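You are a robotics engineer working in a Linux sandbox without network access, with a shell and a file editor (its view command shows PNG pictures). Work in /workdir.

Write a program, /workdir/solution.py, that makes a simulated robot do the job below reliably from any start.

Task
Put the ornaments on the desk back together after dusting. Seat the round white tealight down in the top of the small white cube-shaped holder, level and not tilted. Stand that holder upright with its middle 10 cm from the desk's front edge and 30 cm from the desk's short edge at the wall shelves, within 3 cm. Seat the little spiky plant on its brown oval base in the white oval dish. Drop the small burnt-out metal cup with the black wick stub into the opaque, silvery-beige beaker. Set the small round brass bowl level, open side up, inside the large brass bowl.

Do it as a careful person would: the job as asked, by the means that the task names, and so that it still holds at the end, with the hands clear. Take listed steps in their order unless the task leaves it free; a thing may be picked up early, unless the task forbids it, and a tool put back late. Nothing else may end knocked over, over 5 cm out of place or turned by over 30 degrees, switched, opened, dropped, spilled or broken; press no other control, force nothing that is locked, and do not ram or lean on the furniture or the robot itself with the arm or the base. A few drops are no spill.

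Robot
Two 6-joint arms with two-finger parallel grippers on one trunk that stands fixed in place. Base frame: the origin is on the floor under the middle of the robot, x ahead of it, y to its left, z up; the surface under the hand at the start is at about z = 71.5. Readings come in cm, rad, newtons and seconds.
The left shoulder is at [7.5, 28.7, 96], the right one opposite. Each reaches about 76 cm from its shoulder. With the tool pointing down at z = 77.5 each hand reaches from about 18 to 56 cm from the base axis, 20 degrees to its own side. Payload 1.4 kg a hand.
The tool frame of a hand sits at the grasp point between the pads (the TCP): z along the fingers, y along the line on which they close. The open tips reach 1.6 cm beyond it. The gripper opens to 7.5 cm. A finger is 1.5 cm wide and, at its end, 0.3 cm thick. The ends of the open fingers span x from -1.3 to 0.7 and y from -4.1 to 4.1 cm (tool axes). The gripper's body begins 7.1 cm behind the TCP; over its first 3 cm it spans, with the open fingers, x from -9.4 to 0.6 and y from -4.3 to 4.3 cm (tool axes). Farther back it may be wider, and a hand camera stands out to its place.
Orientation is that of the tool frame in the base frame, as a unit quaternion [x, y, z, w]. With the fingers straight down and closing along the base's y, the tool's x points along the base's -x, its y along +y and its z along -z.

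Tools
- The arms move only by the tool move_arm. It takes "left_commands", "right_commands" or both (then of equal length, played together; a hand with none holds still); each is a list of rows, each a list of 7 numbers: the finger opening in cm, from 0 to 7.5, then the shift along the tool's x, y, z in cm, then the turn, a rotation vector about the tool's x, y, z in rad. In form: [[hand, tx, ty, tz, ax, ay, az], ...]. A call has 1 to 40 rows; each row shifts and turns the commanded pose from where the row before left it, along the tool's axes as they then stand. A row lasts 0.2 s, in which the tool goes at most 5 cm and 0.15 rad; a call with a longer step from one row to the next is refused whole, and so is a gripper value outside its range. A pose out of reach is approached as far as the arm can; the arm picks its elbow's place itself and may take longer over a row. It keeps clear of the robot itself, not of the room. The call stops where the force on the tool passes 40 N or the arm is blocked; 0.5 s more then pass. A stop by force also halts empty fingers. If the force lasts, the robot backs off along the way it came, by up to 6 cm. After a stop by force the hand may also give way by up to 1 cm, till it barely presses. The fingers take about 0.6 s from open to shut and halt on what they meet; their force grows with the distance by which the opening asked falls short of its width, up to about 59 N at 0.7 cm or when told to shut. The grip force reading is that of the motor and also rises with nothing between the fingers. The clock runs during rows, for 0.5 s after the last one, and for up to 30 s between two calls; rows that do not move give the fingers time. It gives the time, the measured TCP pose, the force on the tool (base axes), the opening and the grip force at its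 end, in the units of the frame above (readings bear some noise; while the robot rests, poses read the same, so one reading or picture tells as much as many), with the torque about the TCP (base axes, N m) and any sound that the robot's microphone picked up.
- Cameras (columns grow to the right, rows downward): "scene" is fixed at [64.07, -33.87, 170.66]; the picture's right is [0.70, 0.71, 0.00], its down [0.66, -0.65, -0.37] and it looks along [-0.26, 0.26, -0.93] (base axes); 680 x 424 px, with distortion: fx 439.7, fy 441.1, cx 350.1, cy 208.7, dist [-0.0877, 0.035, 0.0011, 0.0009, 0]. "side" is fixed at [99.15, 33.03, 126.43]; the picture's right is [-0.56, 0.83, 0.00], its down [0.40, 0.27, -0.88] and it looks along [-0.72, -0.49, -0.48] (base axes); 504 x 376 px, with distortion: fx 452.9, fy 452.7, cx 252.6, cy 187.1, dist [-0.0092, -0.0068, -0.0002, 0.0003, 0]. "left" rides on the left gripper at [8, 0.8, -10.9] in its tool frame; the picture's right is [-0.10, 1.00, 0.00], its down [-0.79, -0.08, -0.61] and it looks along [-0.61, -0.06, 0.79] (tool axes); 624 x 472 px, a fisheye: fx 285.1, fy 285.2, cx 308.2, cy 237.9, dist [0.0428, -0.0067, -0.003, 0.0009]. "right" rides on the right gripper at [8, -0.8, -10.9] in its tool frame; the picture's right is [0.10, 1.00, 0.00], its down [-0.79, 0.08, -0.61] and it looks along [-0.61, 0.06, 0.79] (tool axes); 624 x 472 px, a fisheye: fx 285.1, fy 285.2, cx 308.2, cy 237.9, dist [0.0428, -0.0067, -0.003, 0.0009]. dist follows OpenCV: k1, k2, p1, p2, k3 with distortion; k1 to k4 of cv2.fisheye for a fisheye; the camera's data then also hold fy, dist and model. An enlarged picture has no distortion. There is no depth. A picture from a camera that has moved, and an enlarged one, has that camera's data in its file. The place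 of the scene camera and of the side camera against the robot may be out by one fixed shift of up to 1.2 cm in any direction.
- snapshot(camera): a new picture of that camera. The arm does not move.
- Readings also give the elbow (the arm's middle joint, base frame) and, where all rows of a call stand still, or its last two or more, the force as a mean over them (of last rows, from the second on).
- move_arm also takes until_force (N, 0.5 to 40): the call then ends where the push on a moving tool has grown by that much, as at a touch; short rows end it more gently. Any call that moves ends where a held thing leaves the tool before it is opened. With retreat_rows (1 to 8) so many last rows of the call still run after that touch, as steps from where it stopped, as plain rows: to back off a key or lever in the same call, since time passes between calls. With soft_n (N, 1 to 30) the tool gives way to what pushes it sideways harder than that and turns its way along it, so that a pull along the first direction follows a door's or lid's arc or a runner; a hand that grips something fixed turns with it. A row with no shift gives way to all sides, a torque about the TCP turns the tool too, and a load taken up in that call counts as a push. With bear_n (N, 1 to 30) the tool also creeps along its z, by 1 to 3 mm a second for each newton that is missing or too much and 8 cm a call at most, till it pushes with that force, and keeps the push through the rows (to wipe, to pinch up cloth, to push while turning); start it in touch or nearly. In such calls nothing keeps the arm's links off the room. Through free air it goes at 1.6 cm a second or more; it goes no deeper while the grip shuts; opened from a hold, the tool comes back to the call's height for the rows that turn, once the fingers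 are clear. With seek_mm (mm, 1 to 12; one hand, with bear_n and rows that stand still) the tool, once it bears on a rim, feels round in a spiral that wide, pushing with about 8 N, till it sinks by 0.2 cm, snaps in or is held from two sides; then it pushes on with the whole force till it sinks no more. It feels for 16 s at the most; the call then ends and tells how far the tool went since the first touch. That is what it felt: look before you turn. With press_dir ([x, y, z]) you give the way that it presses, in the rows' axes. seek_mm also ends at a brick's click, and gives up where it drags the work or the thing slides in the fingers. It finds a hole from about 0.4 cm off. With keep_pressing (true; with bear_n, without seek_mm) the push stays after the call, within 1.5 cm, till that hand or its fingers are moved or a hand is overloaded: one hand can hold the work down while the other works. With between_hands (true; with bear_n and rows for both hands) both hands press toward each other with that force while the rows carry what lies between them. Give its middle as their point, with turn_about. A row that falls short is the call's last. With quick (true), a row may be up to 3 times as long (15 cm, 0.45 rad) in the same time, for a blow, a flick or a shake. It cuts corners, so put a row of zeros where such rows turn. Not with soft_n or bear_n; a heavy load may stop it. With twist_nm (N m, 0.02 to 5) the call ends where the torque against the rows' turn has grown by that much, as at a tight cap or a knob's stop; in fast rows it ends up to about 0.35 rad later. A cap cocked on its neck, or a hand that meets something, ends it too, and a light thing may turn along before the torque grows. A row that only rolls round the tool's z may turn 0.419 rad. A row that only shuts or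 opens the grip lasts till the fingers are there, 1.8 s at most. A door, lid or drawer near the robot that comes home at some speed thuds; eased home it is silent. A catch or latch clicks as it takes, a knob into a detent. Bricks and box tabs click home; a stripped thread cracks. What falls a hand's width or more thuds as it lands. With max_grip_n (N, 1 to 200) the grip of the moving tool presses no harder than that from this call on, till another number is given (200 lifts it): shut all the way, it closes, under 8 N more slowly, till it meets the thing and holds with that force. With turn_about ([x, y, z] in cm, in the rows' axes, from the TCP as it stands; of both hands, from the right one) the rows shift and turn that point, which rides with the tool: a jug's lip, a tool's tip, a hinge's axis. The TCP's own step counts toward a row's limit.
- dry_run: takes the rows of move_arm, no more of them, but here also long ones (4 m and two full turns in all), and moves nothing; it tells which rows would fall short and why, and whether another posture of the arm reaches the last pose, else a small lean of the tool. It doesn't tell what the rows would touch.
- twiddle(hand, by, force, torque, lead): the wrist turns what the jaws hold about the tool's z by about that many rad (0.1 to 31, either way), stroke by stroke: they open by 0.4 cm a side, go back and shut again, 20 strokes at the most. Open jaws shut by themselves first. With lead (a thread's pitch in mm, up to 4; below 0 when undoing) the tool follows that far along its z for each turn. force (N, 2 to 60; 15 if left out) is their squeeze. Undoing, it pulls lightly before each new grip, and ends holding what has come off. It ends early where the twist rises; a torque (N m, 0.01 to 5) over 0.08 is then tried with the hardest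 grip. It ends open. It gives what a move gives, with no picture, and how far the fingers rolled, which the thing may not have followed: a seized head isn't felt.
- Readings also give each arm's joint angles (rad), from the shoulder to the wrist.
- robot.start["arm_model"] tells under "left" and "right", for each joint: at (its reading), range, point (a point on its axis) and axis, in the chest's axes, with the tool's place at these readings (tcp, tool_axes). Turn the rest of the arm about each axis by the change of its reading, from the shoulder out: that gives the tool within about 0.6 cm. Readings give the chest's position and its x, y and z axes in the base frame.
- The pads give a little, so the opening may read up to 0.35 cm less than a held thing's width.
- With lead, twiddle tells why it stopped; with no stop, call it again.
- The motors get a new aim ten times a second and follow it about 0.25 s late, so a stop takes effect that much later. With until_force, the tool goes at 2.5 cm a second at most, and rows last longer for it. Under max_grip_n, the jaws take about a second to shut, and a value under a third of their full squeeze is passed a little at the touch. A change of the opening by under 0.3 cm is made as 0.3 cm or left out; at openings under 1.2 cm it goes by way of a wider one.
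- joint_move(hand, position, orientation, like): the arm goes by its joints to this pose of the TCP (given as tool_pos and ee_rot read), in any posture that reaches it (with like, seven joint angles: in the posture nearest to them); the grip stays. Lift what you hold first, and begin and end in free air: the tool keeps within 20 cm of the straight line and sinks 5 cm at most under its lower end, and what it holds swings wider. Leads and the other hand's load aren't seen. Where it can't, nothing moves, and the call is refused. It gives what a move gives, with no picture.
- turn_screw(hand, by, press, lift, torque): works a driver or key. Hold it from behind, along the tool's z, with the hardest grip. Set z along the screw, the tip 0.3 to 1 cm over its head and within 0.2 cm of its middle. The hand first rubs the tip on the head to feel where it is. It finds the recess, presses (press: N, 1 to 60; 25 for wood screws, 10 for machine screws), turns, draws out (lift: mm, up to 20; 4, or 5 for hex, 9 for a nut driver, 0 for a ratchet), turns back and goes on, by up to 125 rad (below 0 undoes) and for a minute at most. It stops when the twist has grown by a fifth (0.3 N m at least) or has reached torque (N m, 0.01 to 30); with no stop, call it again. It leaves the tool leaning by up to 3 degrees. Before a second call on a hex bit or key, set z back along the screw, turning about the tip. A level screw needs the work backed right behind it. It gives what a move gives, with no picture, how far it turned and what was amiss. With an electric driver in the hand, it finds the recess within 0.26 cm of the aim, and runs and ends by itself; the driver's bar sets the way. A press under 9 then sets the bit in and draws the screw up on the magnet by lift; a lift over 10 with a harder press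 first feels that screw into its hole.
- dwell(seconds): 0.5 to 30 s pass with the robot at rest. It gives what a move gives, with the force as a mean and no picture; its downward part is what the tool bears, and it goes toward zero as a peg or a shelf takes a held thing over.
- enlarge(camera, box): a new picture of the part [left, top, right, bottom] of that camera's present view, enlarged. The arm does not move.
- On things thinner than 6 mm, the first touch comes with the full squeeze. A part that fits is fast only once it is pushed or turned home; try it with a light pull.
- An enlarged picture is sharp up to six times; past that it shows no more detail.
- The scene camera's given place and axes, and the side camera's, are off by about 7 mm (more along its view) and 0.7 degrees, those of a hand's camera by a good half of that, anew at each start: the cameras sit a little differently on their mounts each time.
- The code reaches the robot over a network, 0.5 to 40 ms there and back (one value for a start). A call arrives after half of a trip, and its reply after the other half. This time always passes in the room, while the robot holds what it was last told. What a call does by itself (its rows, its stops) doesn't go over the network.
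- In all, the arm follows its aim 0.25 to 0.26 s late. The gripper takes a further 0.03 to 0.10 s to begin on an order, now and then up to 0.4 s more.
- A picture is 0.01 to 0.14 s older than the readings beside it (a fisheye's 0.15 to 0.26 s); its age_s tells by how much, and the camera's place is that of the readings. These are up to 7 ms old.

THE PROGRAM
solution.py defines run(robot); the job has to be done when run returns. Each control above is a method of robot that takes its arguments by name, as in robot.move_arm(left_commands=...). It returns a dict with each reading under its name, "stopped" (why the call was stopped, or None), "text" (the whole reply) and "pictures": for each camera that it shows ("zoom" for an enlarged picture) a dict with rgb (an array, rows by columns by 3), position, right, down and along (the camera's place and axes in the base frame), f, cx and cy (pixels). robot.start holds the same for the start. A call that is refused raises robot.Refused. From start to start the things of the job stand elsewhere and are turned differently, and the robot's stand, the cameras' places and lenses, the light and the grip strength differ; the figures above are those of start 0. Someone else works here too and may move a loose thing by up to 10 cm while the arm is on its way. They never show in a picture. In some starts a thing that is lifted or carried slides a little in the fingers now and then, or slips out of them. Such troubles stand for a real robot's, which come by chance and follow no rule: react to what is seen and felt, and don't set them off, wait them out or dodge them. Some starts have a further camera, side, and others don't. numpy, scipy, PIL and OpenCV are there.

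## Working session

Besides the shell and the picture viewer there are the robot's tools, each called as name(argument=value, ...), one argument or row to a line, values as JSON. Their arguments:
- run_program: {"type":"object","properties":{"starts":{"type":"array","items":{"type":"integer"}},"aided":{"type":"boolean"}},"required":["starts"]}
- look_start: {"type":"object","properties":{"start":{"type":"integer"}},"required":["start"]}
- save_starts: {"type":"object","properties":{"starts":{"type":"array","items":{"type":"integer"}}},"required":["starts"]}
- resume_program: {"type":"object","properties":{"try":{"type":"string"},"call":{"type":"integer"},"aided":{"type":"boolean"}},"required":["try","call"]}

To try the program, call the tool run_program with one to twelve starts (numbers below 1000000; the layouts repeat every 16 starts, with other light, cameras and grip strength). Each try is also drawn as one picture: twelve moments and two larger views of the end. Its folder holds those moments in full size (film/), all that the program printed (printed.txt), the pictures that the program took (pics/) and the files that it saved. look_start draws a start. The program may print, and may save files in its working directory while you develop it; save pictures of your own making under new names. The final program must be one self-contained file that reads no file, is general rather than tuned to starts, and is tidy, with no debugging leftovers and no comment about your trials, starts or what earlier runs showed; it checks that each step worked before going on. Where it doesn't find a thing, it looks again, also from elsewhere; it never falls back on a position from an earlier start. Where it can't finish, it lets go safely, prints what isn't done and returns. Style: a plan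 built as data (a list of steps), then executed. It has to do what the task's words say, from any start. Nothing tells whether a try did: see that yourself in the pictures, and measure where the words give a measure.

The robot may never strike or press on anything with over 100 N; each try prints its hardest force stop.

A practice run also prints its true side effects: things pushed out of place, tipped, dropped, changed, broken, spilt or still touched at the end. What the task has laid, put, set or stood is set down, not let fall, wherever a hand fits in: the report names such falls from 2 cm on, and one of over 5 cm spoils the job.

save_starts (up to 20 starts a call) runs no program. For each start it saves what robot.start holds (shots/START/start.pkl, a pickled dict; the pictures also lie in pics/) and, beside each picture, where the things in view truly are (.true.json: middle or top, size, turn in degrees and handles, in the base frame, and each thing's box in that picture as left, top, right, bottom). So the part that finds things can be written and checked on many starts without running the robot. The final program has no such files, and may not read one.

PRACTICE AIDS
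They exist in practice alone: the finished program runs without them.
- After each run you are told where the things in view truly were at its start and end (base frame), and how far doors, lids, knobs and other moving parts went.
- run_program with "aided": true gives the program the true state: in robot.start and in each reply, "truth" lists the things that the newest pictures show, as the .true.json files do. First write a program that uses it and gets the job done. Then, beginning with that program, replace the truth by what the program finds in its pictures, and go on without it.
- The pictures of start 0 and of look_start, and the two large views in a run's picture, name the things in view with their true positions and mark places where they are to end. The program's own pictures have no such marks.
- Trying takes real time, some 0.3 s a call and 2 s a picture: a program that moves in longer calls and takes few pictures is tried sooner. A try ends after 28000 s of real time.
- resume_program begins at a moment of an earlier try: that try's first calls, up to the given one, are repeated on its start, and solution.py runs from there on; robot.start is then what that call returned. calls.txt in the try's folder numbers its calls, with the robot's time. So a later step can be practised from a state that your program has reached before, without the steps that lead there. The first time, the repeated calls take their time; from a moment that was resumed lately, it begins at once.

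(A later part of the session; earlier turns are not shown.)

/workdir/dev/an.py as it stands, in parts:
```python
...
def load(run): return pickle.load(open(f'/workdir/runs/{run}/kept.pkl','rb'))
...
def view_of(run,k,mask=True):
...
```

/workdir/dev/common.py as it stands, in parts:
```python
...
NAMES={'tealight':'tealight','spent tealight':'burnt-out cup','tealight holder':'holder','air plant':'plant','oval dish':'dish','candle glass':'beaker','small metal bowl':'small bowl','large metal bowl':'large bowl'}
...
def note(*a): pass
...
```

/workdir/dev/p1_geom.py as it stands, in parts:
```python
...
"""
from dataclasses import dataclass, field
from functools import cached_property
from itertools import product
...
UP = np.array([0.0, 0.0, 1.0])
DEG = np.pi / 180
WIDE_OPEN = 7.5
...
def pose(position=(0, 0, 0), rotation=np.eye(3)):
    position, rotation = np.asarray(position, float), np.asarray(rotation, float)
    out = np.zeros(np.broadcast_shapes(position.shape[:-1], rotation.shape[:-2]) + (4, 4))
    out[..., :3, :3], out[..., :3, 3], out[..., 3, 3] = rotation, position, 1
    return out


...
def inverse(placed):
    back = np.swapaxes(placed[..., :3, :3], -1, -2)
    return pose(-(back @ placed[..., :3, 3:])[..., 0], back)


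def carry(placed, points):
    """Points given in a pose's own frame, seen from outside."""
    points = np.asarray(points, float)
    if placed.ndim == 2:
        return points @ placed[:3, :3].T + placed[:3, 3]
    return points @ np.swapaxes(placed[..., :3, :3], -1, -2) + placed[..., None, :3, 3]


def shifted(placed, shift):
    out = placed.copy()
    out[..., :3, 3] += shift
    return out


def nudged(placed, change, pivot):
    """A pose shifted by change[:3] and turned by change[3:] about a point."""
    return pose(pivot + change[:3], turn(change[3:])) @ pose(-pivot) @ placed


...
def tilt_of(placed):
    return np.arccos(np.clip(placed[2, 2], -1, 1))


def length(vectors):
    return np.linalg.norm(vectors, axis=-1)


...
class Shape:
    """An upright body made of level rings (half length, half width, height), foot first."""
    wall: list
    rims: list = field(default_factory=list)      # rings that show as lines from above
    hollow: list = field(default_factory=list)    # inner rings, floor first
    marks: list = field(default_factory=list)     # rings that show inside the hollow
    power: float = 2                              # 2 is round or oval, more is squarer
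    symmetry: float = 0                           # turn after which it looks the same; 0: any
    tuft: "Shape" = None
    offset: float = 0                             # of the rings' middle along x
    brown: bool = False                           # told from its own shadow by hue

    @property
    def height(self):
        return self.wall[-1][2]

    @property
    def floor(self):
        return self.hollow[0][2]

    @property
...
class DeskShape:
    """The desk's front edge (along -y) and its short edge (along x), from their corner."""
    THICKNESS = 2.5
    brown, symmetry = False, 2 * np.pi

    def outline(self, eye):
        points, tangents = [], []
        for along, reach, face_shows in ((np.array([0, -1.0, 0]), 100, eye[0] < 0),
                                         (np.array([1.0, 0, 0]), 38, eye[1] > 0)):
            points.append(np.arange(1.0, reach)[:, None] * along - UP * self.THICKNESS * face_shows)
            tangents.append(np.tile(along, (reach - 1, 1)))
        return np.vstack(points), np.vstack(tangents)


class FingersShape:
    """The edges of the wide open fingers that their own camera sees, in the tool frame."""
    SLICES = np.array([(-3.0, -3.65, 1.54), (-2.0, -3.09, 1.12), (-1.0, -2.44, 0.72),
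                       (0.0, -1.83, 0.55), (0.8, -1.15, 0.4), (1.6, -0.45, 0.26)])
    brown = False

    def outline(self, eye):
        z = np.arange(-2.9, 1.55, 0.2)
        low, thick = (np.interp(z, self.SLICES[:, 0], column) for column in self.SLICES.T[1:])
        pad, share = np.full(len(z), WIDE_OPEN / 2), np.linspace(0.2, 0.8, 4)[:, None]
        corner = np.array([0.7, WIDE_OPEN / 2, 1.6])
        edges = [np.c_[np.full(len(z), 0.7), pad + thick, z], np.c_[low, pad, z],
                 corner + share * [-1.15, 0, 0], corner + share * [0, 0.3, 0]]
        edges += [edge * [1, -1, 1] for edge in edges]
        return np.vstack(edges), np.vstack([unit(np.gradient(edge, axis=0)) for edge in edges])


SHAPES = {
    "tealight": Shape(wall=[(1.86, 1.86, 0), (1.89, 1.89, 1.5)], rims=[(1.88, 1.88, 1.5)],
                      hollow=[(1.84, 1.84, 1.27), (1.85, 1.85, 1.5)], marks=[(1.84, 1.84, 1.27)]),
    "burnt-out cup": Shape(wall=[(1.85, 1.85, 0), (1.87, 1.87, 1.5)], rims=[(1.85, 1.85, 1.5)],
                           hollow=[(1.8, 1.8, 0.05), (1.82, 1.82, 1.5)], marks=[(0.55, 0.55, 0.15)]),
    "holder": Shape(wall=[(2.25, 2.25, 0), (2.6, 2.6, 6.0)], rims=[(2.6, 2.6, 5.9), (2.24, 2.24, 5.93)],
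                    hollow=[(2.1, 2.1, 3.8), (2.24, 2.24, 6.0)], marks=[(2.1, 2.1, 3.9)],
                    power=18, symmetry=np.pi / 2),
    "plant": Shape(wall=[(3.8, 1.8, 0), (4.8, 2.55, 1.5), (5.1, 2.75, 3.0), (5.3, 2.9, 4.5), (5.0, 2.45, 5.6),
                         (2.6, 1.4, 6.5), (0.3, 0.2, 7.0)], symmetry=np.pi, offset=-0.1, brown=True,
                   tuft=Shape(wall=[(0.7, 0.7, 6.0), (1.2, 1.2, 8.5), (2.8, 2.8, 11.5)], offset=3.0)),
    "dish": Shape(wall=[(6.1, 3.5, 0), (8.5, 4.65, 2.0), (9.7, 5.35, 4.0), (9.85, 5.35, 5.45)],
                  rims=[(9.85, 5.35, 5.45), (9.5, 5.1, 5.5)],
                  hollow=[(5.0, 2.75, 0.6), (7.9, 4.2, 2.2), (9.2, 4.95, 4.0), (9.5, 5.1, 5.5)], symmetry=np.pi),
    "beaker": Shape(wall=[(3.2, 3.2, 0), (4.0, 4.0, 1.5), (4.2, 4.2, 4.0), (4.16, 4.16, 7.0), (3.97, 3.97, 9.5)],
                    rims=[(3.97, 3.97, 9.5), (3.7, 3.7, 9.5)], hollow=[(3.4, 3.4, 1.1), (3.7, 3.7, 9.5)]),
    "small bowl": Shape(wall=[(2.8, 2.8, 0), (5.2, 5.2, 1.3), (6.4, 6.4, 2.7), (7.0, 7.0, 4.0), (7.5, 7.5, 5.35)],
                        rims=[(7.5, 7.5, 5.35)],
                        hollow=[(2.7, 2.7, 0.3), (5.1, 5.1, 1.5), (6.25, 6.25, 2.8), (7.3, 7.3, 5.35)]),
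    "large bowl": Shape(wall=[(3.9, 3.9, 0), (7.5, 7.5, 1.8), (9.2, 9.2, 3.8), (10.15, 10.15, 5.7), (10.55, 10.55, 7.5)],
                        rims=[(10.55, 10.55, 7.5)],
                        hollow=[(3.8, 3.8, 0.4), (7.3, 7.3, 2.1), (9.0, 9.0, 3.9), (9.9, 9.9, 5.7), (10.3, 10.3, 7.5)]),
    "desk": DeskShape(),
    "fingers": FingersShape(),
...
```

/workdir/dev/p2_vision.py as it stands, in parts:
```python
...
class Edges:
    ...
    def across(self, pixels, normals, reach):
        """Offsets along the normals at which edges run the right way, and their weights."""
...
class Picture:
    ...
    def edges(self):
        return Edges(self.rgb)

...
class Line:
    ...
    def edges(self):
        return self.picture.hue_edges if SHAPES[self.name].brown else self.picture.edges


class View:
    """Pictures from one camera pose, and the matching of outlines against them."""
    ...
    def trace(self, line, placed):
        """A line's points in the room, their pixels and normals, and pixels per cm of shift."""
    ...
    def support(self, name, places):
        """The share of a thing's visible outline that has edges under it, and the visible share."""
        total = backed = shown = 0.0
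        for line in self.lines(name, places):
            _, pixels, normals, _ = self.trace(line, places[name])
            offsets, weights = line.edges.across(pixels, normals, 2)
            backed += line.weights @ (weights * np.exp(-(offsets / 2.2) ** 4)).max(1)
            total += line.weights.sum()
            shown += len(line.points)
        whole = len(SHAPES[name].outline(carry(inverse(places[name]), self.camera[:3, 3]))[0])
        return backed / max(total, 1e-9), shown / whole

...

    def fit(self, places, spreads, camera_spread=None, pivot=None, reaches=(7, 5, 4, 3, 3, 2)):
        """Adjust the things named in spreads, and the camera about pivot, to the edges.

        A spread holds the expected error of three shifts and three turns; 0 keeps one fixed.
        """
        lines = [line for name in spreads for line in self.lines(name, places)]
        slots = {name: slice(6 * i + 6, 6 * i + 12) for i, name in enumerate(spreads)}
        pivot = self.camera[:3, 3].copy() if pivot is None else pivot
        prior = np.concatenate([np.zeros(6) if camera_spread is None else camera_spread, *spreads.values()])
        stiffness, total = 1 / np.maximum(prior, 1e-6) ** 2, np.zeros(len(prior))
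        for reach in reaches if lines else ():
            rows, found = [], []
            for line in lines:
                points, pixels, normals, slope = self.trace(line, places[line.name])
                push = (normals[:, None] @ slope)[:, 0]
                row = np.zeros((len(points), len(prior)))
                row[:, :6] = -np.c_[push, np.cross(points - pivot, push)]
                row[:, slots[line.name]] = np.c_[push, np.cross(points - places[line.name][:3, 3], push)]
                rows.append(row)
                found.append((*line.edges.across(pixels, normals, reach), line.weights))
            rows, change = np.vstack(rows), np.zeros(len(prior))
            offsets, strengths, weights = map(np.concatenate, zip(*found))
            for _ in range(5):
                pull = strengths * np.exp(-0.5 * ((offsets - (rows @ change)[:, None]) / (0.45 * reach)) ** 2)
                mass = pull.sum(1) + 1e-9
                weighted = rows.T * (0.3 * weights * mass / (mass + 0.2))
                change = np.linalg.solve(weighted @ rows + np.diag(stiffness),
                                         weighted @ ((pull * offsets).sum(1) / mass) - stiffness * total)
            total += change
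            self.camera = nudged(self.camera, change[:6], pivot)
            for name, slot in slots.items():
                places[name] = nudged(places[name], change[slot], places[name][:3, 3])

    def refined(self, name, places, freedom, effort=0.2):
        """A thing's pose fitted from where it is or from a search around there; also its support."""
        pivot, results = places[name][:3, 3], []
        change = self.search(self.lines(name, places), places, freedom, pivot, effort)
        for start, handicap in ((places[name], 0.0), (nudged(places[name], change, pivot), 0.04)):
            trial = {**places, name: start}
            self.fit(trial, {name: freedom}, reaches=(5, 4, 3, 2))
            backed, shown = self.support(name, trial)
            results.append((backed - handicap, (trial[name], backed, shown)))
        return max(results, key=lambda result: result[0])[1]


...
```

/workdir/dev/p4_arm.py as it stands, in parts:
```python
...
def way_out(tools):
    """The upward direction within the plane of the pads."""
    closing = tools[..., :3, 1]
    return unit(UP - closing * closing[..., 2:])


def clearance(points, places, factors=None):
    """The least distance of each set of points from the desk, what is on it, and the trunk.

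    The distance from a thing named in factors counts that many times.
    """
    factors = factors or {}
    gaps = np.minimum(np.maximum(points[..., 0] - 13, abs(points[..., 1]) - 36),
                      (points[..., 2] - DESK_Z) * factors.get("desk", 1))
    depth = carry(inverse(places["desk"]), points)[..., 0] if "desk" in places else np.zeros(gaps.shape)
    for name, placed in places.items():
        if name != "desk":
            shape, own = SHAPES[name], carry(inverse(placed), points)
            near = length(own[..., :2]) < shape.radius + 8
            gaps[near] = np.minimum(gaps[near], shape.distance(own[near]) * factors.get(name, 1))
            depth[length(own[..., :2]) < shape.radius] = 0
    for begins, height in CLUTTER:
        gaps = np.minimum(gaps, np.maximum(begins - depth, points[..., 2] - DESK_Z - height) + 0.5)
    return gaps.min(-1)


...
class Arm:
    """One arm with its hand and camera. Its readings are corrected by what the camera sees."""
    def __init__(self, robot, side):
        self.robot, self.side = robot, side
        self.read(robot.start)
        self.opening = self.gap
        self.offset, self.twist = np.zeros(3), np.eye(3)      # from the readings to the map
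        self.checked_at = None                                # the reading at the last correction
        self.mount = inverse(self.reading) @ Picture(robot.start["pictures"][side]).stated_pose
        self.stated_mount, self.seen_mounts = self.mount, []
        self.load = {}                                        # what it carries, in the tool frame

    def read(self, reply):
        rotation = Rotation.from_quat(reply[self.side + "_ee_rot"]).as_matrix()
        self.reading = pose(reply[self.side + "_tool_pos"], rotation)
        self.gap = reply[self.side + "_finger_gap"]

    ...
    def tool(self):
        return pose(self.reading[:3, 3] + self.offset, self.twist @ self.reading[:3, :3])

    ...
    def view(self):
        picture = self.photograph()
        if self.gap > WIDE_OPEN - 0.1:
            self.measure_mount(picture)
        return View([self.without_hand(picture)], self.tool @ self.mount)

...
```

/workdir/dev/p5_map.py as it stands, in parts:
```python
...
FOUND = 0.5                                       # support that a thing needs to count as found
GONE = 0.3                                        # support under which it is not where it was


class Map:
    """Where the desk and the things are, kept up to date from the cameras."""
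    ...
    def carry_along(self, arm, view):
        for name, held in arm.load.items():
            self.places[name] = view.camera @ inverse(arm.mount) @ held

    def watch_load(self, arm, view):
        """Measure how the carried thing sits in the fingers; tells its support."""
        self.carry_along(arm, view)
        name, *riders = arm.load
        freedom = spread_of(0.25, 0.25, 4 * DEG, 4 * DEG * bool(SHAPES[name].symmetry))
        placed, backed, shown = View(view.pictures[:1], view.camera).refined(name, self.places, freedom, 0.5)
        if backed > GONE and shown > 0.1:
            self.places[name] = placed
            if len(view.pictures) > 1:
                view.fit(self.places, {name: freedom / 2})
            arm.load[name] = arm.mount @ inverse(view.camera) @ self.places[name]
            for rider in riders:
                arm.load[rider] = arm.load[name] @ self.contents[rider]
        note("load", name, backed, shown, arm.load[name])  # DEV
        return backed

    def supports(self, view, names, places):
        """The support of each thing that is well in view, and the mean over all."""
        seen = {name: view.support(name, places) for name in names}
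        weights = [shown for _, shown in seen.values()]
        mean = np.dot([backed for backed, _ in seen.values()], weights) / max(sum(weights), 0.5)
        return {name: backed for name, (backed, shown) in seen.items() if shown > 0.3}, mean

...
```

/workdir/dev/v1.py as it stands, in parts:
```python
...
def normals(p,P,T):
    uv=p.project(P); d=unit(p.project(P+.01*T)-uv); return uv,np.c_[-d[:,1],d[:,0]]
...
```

```bash
cd /workdir && python - <<'E'
import re
def sub(f,a,b,n=1):
    s=open(f).read(); assert s.count(a)>=1,(f,a); open(f,'w').write(s.replace(a,b) if n==0 else s.replace(a,b,n))
p1,p2,p3,p4,p5,p6=[f'dev/{x}.py' for x in 'p1_geom p2_vision p3_survey p4_arm p5_map p6_job'.split()]
sub(p1,"from dataclasses import dataclass, field\n","from collections import Counter\nfrom dataclasses import dataclass, field, replace\n")
sub(p1,"    brown: bool = False                           # told from its own shadow by hue\n","    brown: bool = False                           # told from its own shadow by hue\n    rough: float = 0                              # how far the real outline strays from the rings\n")
sub(p1,"    brown, symmetry = False, 2 * np.pi\n","    brown, rough, symmetry = False, 0, 2 * np.pi\n")
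sub(p1,"    brown = False\n\n    def outline","    brown, rough = False, 0\n\n    def outline")
s=open(p1).read(); a=s.index('SHAPES = {'); b=s.index('    "desk": DeskShape()')
s=s[:a]+'''SHAPES = {
    "tealight": Shape(wall=[(1.88, 1.88, 0), (1.9, 1.9, 1.5)], rims=[(1.89, 1.89, 1.5)],
                      hollow=[(1.84, 1.84, 1.27), (1.85, 1.85, 1.5)], marks=[(1.84, 1.84, 1.27)]),
    "burnt-out cup": Shape(wall=[(1.84, 1.84, 0), (1.86, 1.86, 1.5)], rims=[(1.85, 1.85, 1.5)],
                           hollow=[(1.8, 1.8, 0.05), (1.82, 1.82, 1.5)], marks=[(0.57, 0.57, 0.15)]),
    "holder": Shape(wall=[(2.3, 2.3, 0), (2.63, 2.63, 6.0)], rims=[(2.58, 2.58, 5.83), (2.25, 2.25, 5.9)],
                    hollow=[(2.1, 2.1, 3.8), (2.24, 2.24, 6.0)], marks=[(2.1, 2.1, 3.95)],
                    power=18, symmetry=np.pi / 2),
    "plant": Shape(wall=[(3.3, 1.65, 0), (4.8, 2.6, 1.5), (5.1, 2.7, 3.0), (5.3, 2.9, 4.5), (4.6, 2.4, 5.6),
                         (2.0, 0.9, 6.5), (0.3, 0.2, 6.9)], symmetry=np.pi, offset=-0.1, brown=True, rough=0.25,
                   tuft=Shape(wall=[(0.7, 0.7, 6.0), (1.2, 1.2, 8.5), (2.8, 2.8, 11.5)], offset=3.0)),
    "dish": Shape(wall=[(6.2, 3.3, 0), (8.45, 4.85, 2.0), (9.75, 5.38, 4.0), (9.8, 5.35, 5.45)],
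                  rims=[(9.8, 5.35, 5.45), (9.5, 5.12, 5.5)], symmetry=np.pi, rough=0.12,
                  hollow=[(5.0, 2.75, 0.6), (7.9, 4.2, 2.2), (9.2, 4.95, 4.0), (9.5, 5.1, 5.5)]),
    "beaker": Shape(wall=[(3.2, 3.2, 0), (4.05, 4.05, 1.5), (4.18, 4.18, 4.0), (4.14, 4.14, 7.0), (3.95, 3.95, 9.5)],
                    rims=[(3.95, 3.95, 9.5), (3.7, 3.7, 9.5)], hollow=[(3.4, 3.4, 0.8), (3.7, 3.7, 9.5)], rough=0.1),
    "small bowl": Shape(wall=[(2.9, 2.9, 0), (5.3, 5.3, 1.3), (6.45, 6.45, 2.7), (7.15, 7.15, 4), (7.6, 7.6, 5.35)],
                        rims=[(7.6, 7.6, 5.35)], rough=0.12,
                        hollow=[(2.7, 2.7, 0.3), (5.1, 5.1, 1.5), (6.25, 6.25, 2.8), (7.35, 7.35, 5.35)]),
    "large bowl": Shape(wall=[(4.2, 4.2, 0), (7.45, 7.45, 1.8), (9.2, 9.2, 3.8), (10.15, 10.15, 5.7),
                              (10.65, 10.65, 7.5)], rims=[(10.65, 10.65, 7.5)], rough=0.15,
                        hollow=[(3.8, 3.8, 0.4), (7.3, 7.3, 2.1), (9, 9, 3.9), (9.9, 9.9, 5.7), (10.35, 10.35, 7.5)]),
'''+s[b:]
open(p1,'w').write(s)

sub(p2,'''            _, pixels, normals, _ = self.trace(line, places[name])
            offsets, weights = line.edges.across(pixels, normals, 2)
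            backed += line.weights @ (weights * np.exp(-(offsets / 2.2) ** 4)).max(1)
''','''            _, pixels, normals, slope = self.trace(line, places[name])
            allowed = max(2.2, SHAPES[name].rough * np.median(length(normals[:, None] @ slope)))
            offsets, weights = line.edges.across(pixels, normals, round(allowed))
            backed += line.weights @ (weights * np.exp(-(offsets / allowed) ** 4)).max(1)
''')
sub(p2,'''    def fit(self, places, spreads, camera_spread=None, pivot=None, reaches=(7, 5, 4, 3, 3, 2)):
        """Adjust the things named in spreads, and the camera about pivot, to the edges.
''','''    def fit(self, places, spreads, camera_spread=None, pivot=None, hinge=None, reaches=(7, 5, 4, 3, 3, 2)):
        """Adjust the things named in spreads (about hinge or their feet) and the camera (about pivot) to the edges.
''')
sub(p2,'''            rows, found = [], []
            for line in lines:
''','''            rows, found = [], []
            hinges = {name: places[name][:3, 3] if hinge is None else hinge for name in spreads}
            for line in lines:
''')
sub(p2,"np.cross(points - places[line.name][:3, 3], push)]","np.cross(points - hinges[line.name], push)]")
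sub(p2,"nudged(places[name], change[slot], places[name][:3, 3])","nudged(places[name], change[slot], hinges[name])")
sub(p2,'''    def refined(self, name, places, freedom, effort=0.2):''','''    def refined(self, name, places, freedom, effort=0.2, hinge=None):''')
sub(p2,"pivot, results = places[name][:3, 3], []","pivot, results = places[name][:3, 3] if hinge is None else hinge, []")
sub(p2,"self.fit(trial, {name: freedom}, reaches=(5, 4, 3, 2))","self.fit(trial, {name: freedom}, hinge=hinge, reaches=(5, 4, 3, 2))")
sub(p4,"        self.opening = self.gap\n","        self.opening = WIDE_OPEN\n")
sub(p4,'''def clearance(''','''def pinch(tool):
    """The frame between the pads, with y along the closing line and z along the way out."""
    closing, up = tool[:3, 1], way_out(tool)
    return pose(carry(tool, UP), np.c_[np.cross(closing, up), closing, up])


def clearance(''')
s=open(p5).read(); a=s.index('    def watch_load'); b=s.index('    def supports')
s=s[:a]+'''    def watch_load(self, arm, view):
        """Measure how far the carried thing has slid down or swung between the pads."""
        self.carry_along(arm, view)
        name, *riders = arm.load
        into = inverse(pinch(view.camera @ inverse(arm.mount)))
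        places = {other: into @ placed for other, placed in self.places.items()}
        whole, hinge, results = View(view.pictures[:1], into @ view.camera), np.zeros(3), []
        for slide in (0.0, 0.5, 1.0):
            start = {other: shifted(placed, -slide * UP * (other in arm.load)) for other, placed in places.items()}
            placed, backed, shown = whole.refined(name, start, PLAY_IN_GRIP, 0.4, hinge)
            results.append((backed * (shown > 0.1) - 0.04 * (slide > 0), placed))
        backed, places[name] = max(results, key=lambda result: result[0])
        if backed > GONE:
            if len(view.pictures) > 1:
                View(view.pictures, whole.camera).fit(places, {name: PLAY_IN_GRIP / 2}, hinge=hinge)
            arm.load[name] = arm.mount @ inverse(whole.camera) @ places[name]
            arm.load.update({rider: arm.load[name] @ self.contents[rider] for rider in riders})
            self.carry_along(arm, view)
        note("load", name, [result[0] for result in results], arm.load[name])  # DEV

'''+s[b:]
s=s.replace('''# support under which it is not where it was
''','''# support under which it is not where it was
PLAY_IN_GRIP = np.array([0.0, 0.04, 0.25, 2 * DEG, 4 * DEG, 1.5 * DEG])
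''')
open(p5,'w').write(s)
E
cat > dev/t16.py <<'E'
from an import *
# replay watch_load over kept looks, from the pose at the grasp
for run in sys.argv[1:]:
  print(run); prev=None; cur=None
  for k in load(run):
    a=k['arm']
    if a and a['load']:
        n=list(a['load'])[0]; T={NAMES[t['name']]:t for t in k['truth'] or [] if t['name'] in NAMES and 'centre' in t}
        if cur is None: cur={m:inverse(prev['arm']['tool'])@prev['places'][m] for m in a['load']}
        M=Map.__new__(Map); M.places=dict(k['places']); M.contents={m:inverse(cur[n])@cur[m] for m in cur if m!=n}
        A=Arm.__new__(Arm); A.mount=a['mount']; A.load=cur; v=view_of(run,k); res=[]
        globals()['note']=lambda *x: res.append(x[2])
        t0=time.process_time(); M.watch_load(A,v); dt=time.process_time()-t0
        if n not in T: continue
        com=[m for m in T if m in k['places'] and m not in a['load'] and m!='plant']
        off=np.r_[np.median([np.array(T[m]['centre'][:2])-k['places'][m][:2,3] for m in com],0),0] if com else 0
        c=carry(inverse(a['tool']),np.array(T[n]['centre'])-off); e=carry(cur[n],UP*T[n]['size'][2]/2)
        print(k['n'],n[:6],'true',c,'err',e-c,'tilt',T[n]['tilt'],round(tilt_of(a['tool']@cur[n])/DEG,1),np.array(res[0]))
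    else: prev=k; cur=None
E
python dev/t16.py 007_start3 008_start5 008_start8 | grep -v burnt | cut -c1-120
```

```text
007_start3Traceback (most recent call last):
  File "/workdir/dev/t16.py", line 18, in <module>
    print(k['n'],n[:6],'true',c,'err',e-c,'tilt',T[n]['tilt'],round(tilt_of(a['tool']@cur[n])/DEG,1),np.array(res[0]))
                                                                                                              ~~~^^^
IndexError: list index out of range
```

```bash
cd /workdir && sed -i "s/globals()\['note'\]=/sys.modules['common'].note=/" dev/t16.py && python dev/t16.py 007_start3 008_start5 008_start8 | grep -v burnt | cut -c1-120
```

```text
007_start3
24 tealig true [ 0.16 -0.23  1.4 ] err [-0.24  0.37  0.02] tilt 2 2.4 [0.46 0.4  0.37]
27 tealig true [0.18 0.03 1.32] err [-0.23  0.03  0.27] tilt 1 3.5 [0.63 0.56 0.6 ]
34 tealig true [0.18 0.05 1.3 ] err [-0.24  0.01  0.3 ] tilt 1 0.8 [0.64 0.56 0.53]
42 tealig true [0.21 0.1  1.3 ] err [-0.28 -0.04  0.31] tilt 2 1.7 [0.62 0.58 0.56]
48 tealig true [0.21 0.09 1.33] err [-0.28 -0.05  0.28] tilt 2 1.4 [0.62 0.56 0.56]
56 tealig true [0.18 0.02 1.35] err [-0.26  0.02  0.26] tilt 2 0.6 [0.66 0.6  0.56]
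62 tealig true [0.13 0.07 1.36] err [-0.22 -0.04  0.26] tilt 3 0.5 [0.66 0.6  0.56]
87 holder true [-0.06 -0.03  1.39] err [-0.34  0.07  0.24] tilt 2 1.9 [0.6  0.48 0.44]
89 holder true [-0.29  0.3   1.6 ] err [-0.11 -0.27  0.  ] tilt 0 1.1 [0.61 0.58 0.32]
92 holder true [-0.36  0.23  1.67] err [-0.04 -0.19 -0.07] tilt 2 0.5 [0.58 0.44 0.37]
95 holder true [-0.36  0.22  1.59] err [-0.05 -0.18  0.02] tilt 2 0.9 [0.6  0.48 0.41]
97 holder true [-0.32  0.19  1.63] err [-0.08 -0.15 -0.03] tilt 2 0.7 [0.6  0.48 0.46]
99 holder true [-0.32  0.19  1.59] err [-0.09 -0.15  0.  ] tilt 2 0.6 [0.6  0.49 0.47]
101 holder true [-0.38  0.18  1.67] err [-0.05 -0.13 -0.11] tilt 1 0.7 [0.6  0.48 0.42]
124 plant true [-0.02  0.02 -1.14] err [ 0.14 -0.01 -0.15] tilt 1 1.3 [0.43 0.4  0.36]
126 plant true [ 0.24  0.01 -1.21] err [-0.14  0.01 -0.11] tilt 2 1.4 [0.44 0.42 0.43]
128 plant true [ 0.25 -0.09 -1.17] err [-0.13  0.11 -0.18] tilt 2 1.8 [0.37 0.34 0.29]
133 plant true [ 0.16 -0.07 -1.12] err [ 0.01  0.17 -0.01] tilt 2 6.3 [0.35 0.32 0.38]
135 plant true [ 0.18 -0.04 -1.2 ] err [-0.04  0.15  0.04] tilt 3 6.4 [0.37 0.32 0.29]
137 plant true [ 0.14 -0.12 -1.2 ] err [-0.01  0.22  0.03] tilt 3 6.3 [0.35 0.31 0.3 ]
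205 small  true [ 1.04 -5.46  5.43] err [-0.19 -0.01 -0.06] tilt 4 4.1 [0.93 0.9  0.88]
207 small  true [ 1.12 -5.64  5.54] err [-0.28  0.24 -0.25] tilt 1 1.2 [0.89 0.78 0.79]
212 small  true [ 1.15 -5.7   5.33] err [-0.3   0.34 -0.07] tilt 1 2.6 [0.73 0.7  0.68]
217 small  true [ 1.21 -5.64  5.31] err [-0.38  0.28 -0.06] tilt 1 1.4 [0.72 0.71 0.64]
219 small  true [ 1.29 -5.64  5.37] err [-0.44  0.28 -0.12] tilt 1 1.4 [0.71 0.68 0.63]
008_start5
32 tealig true [ 0.16 -0.18  2.04] err [ 0.11  0.16 -0.13] tilt 1 2.7 [0.65 0.62 0.6 ]
59 holder true [ 0.1  -0.22  2.05] err [-0.05  0.21 -0.26] tilt 2 2.0 [0.7  0.66 0.33]
61 holder true [ 0.04 -0.17  2.13] err [-0.    0.15 -0.35] tilt 0 0.8 [0.71 0.67 0.29]
64 holder true [ 0.04 -0.12  2.05] err [ 0.01  0.1  -0.26] tilt 3 3.0 [0.72 0.68 0.29]
66 holder true [ 0.06 -0.06  1.93] err [ 0.04  0.05 -0.15] tilt 1 0.6 [0.68 0.64 0.42]
93 plant true [ 0.21 -0.29 -1.  ] err [ 0.13  0.29 -0.21] tilt 1 0.7 [0.41 0.37 0.35]
95 plant true [ 0.43 -0.12 -1.1 ] err [-0.11  0.12 -0.14] tilt 2 1.9 [0.42 0.34 0.37]
97 plant true [ 0.27 -0.12 -1.24] err [0.08 0.12 0.  ] tilt 3 2.7 [0.33 0.31 0.33]
99 plant true [-0.02 -0.08 -1.41] err [0.37 0.08 0.17] tilt 3 3.5 [0.27 0.25 0.22]
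165 small  true [-0.22 -6.22  5.7 ] err [ 0.23  0.65 -0.22] tilt 4 3.4 [0.91 0.85 0.85]
167 small  true [-0.11 -5.77  5.44] err [0.14 0.19 0.05] tilt 2 2.3 [0.85 0.79 0.73]
172 small  true [ 0.   -5.69  6.19] err [ 0.18  0.16 -0.04] tilt 2 2.2 [0.55 0.71 0.71]
176 small  true [-0.18 -5.67  6.12] err [0.35 0.17 0.03] tilt 8 7.9 [0.76 0.67 0.68]
178 small  true [-0.08 -5.66  5.86] err [0.25 0.13 0.27] tilt 10 8.0 [0.76 0.69 0.51]
180 small  true [-0.12 -5.66  5.84] err [0.29 0.12 0.29] tilt 10 8.2 [0.76 0.7  0.54]
182 small  true [-0.06 -5.67  5.82] err [0.24 0.13 0.29] tilt 11 8.3 [0.77 0.71 0.58]
008_start8
27 tealig true [0.29 0.35 1.8 ] err [-0.12 -0.35 -0.08] tilt 2 2.4 [0.83 0.81 0.79]
29 tealig true [ 0.13 -0.05  2.01] err [ 0.04  0.06 -0.29] tilt 2 0.8 [0.77 0.73 0.73]
34 tealig true [0.05 0.1  2.03] err [ 0.1  -0.08 -0.35] tilt 3 2.9 [0.79 0.75 0.72]
45 tealig true [-0.15  0.25  1.81] err [ 0.14 -0.25 -0.13] tilt 12 13.8 [0.69 0.65 0.65]
49 tealig true [-0.09  0.1   1.85] err [ 0.08 -0.1  -0.18] tilt 2 1.2 [0.79 0.77 0.72]
56 tealig true [-0.09  0.1   1.86] err [ 0.09 -0.13 -0.11] tilt 1 2.8 [0.79 0.73 0.74]
81 holder true [ 0.12 -0.13  1.82] err [-0.09  0.19 -0.03] tilt 3 2.2 [0.69 0.55 0.49]
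83 holder true [-0.13  0.11  2.23] err [ 0.17 -0.04 -0.46] tilt 1 0.8 [0.76 0.68 0.5 ]
86 holder true [-0.28  0.07  1.96] err [ 0.31 -0.03 -0.19] tilt 2 2.0 [0.87 0.72 0.55]
88 holder true [-0.36  0.1   1.96] err [ 0.39 -0.06 -0.2 ] tilt 0 0.6 [0.84 0.81 0.64]
175 small  true [ 0.9  -5.71  5.17] err [-0.17  0.11  0.12] tilt 3 3.1 [0.87 0.84 0.82]
```

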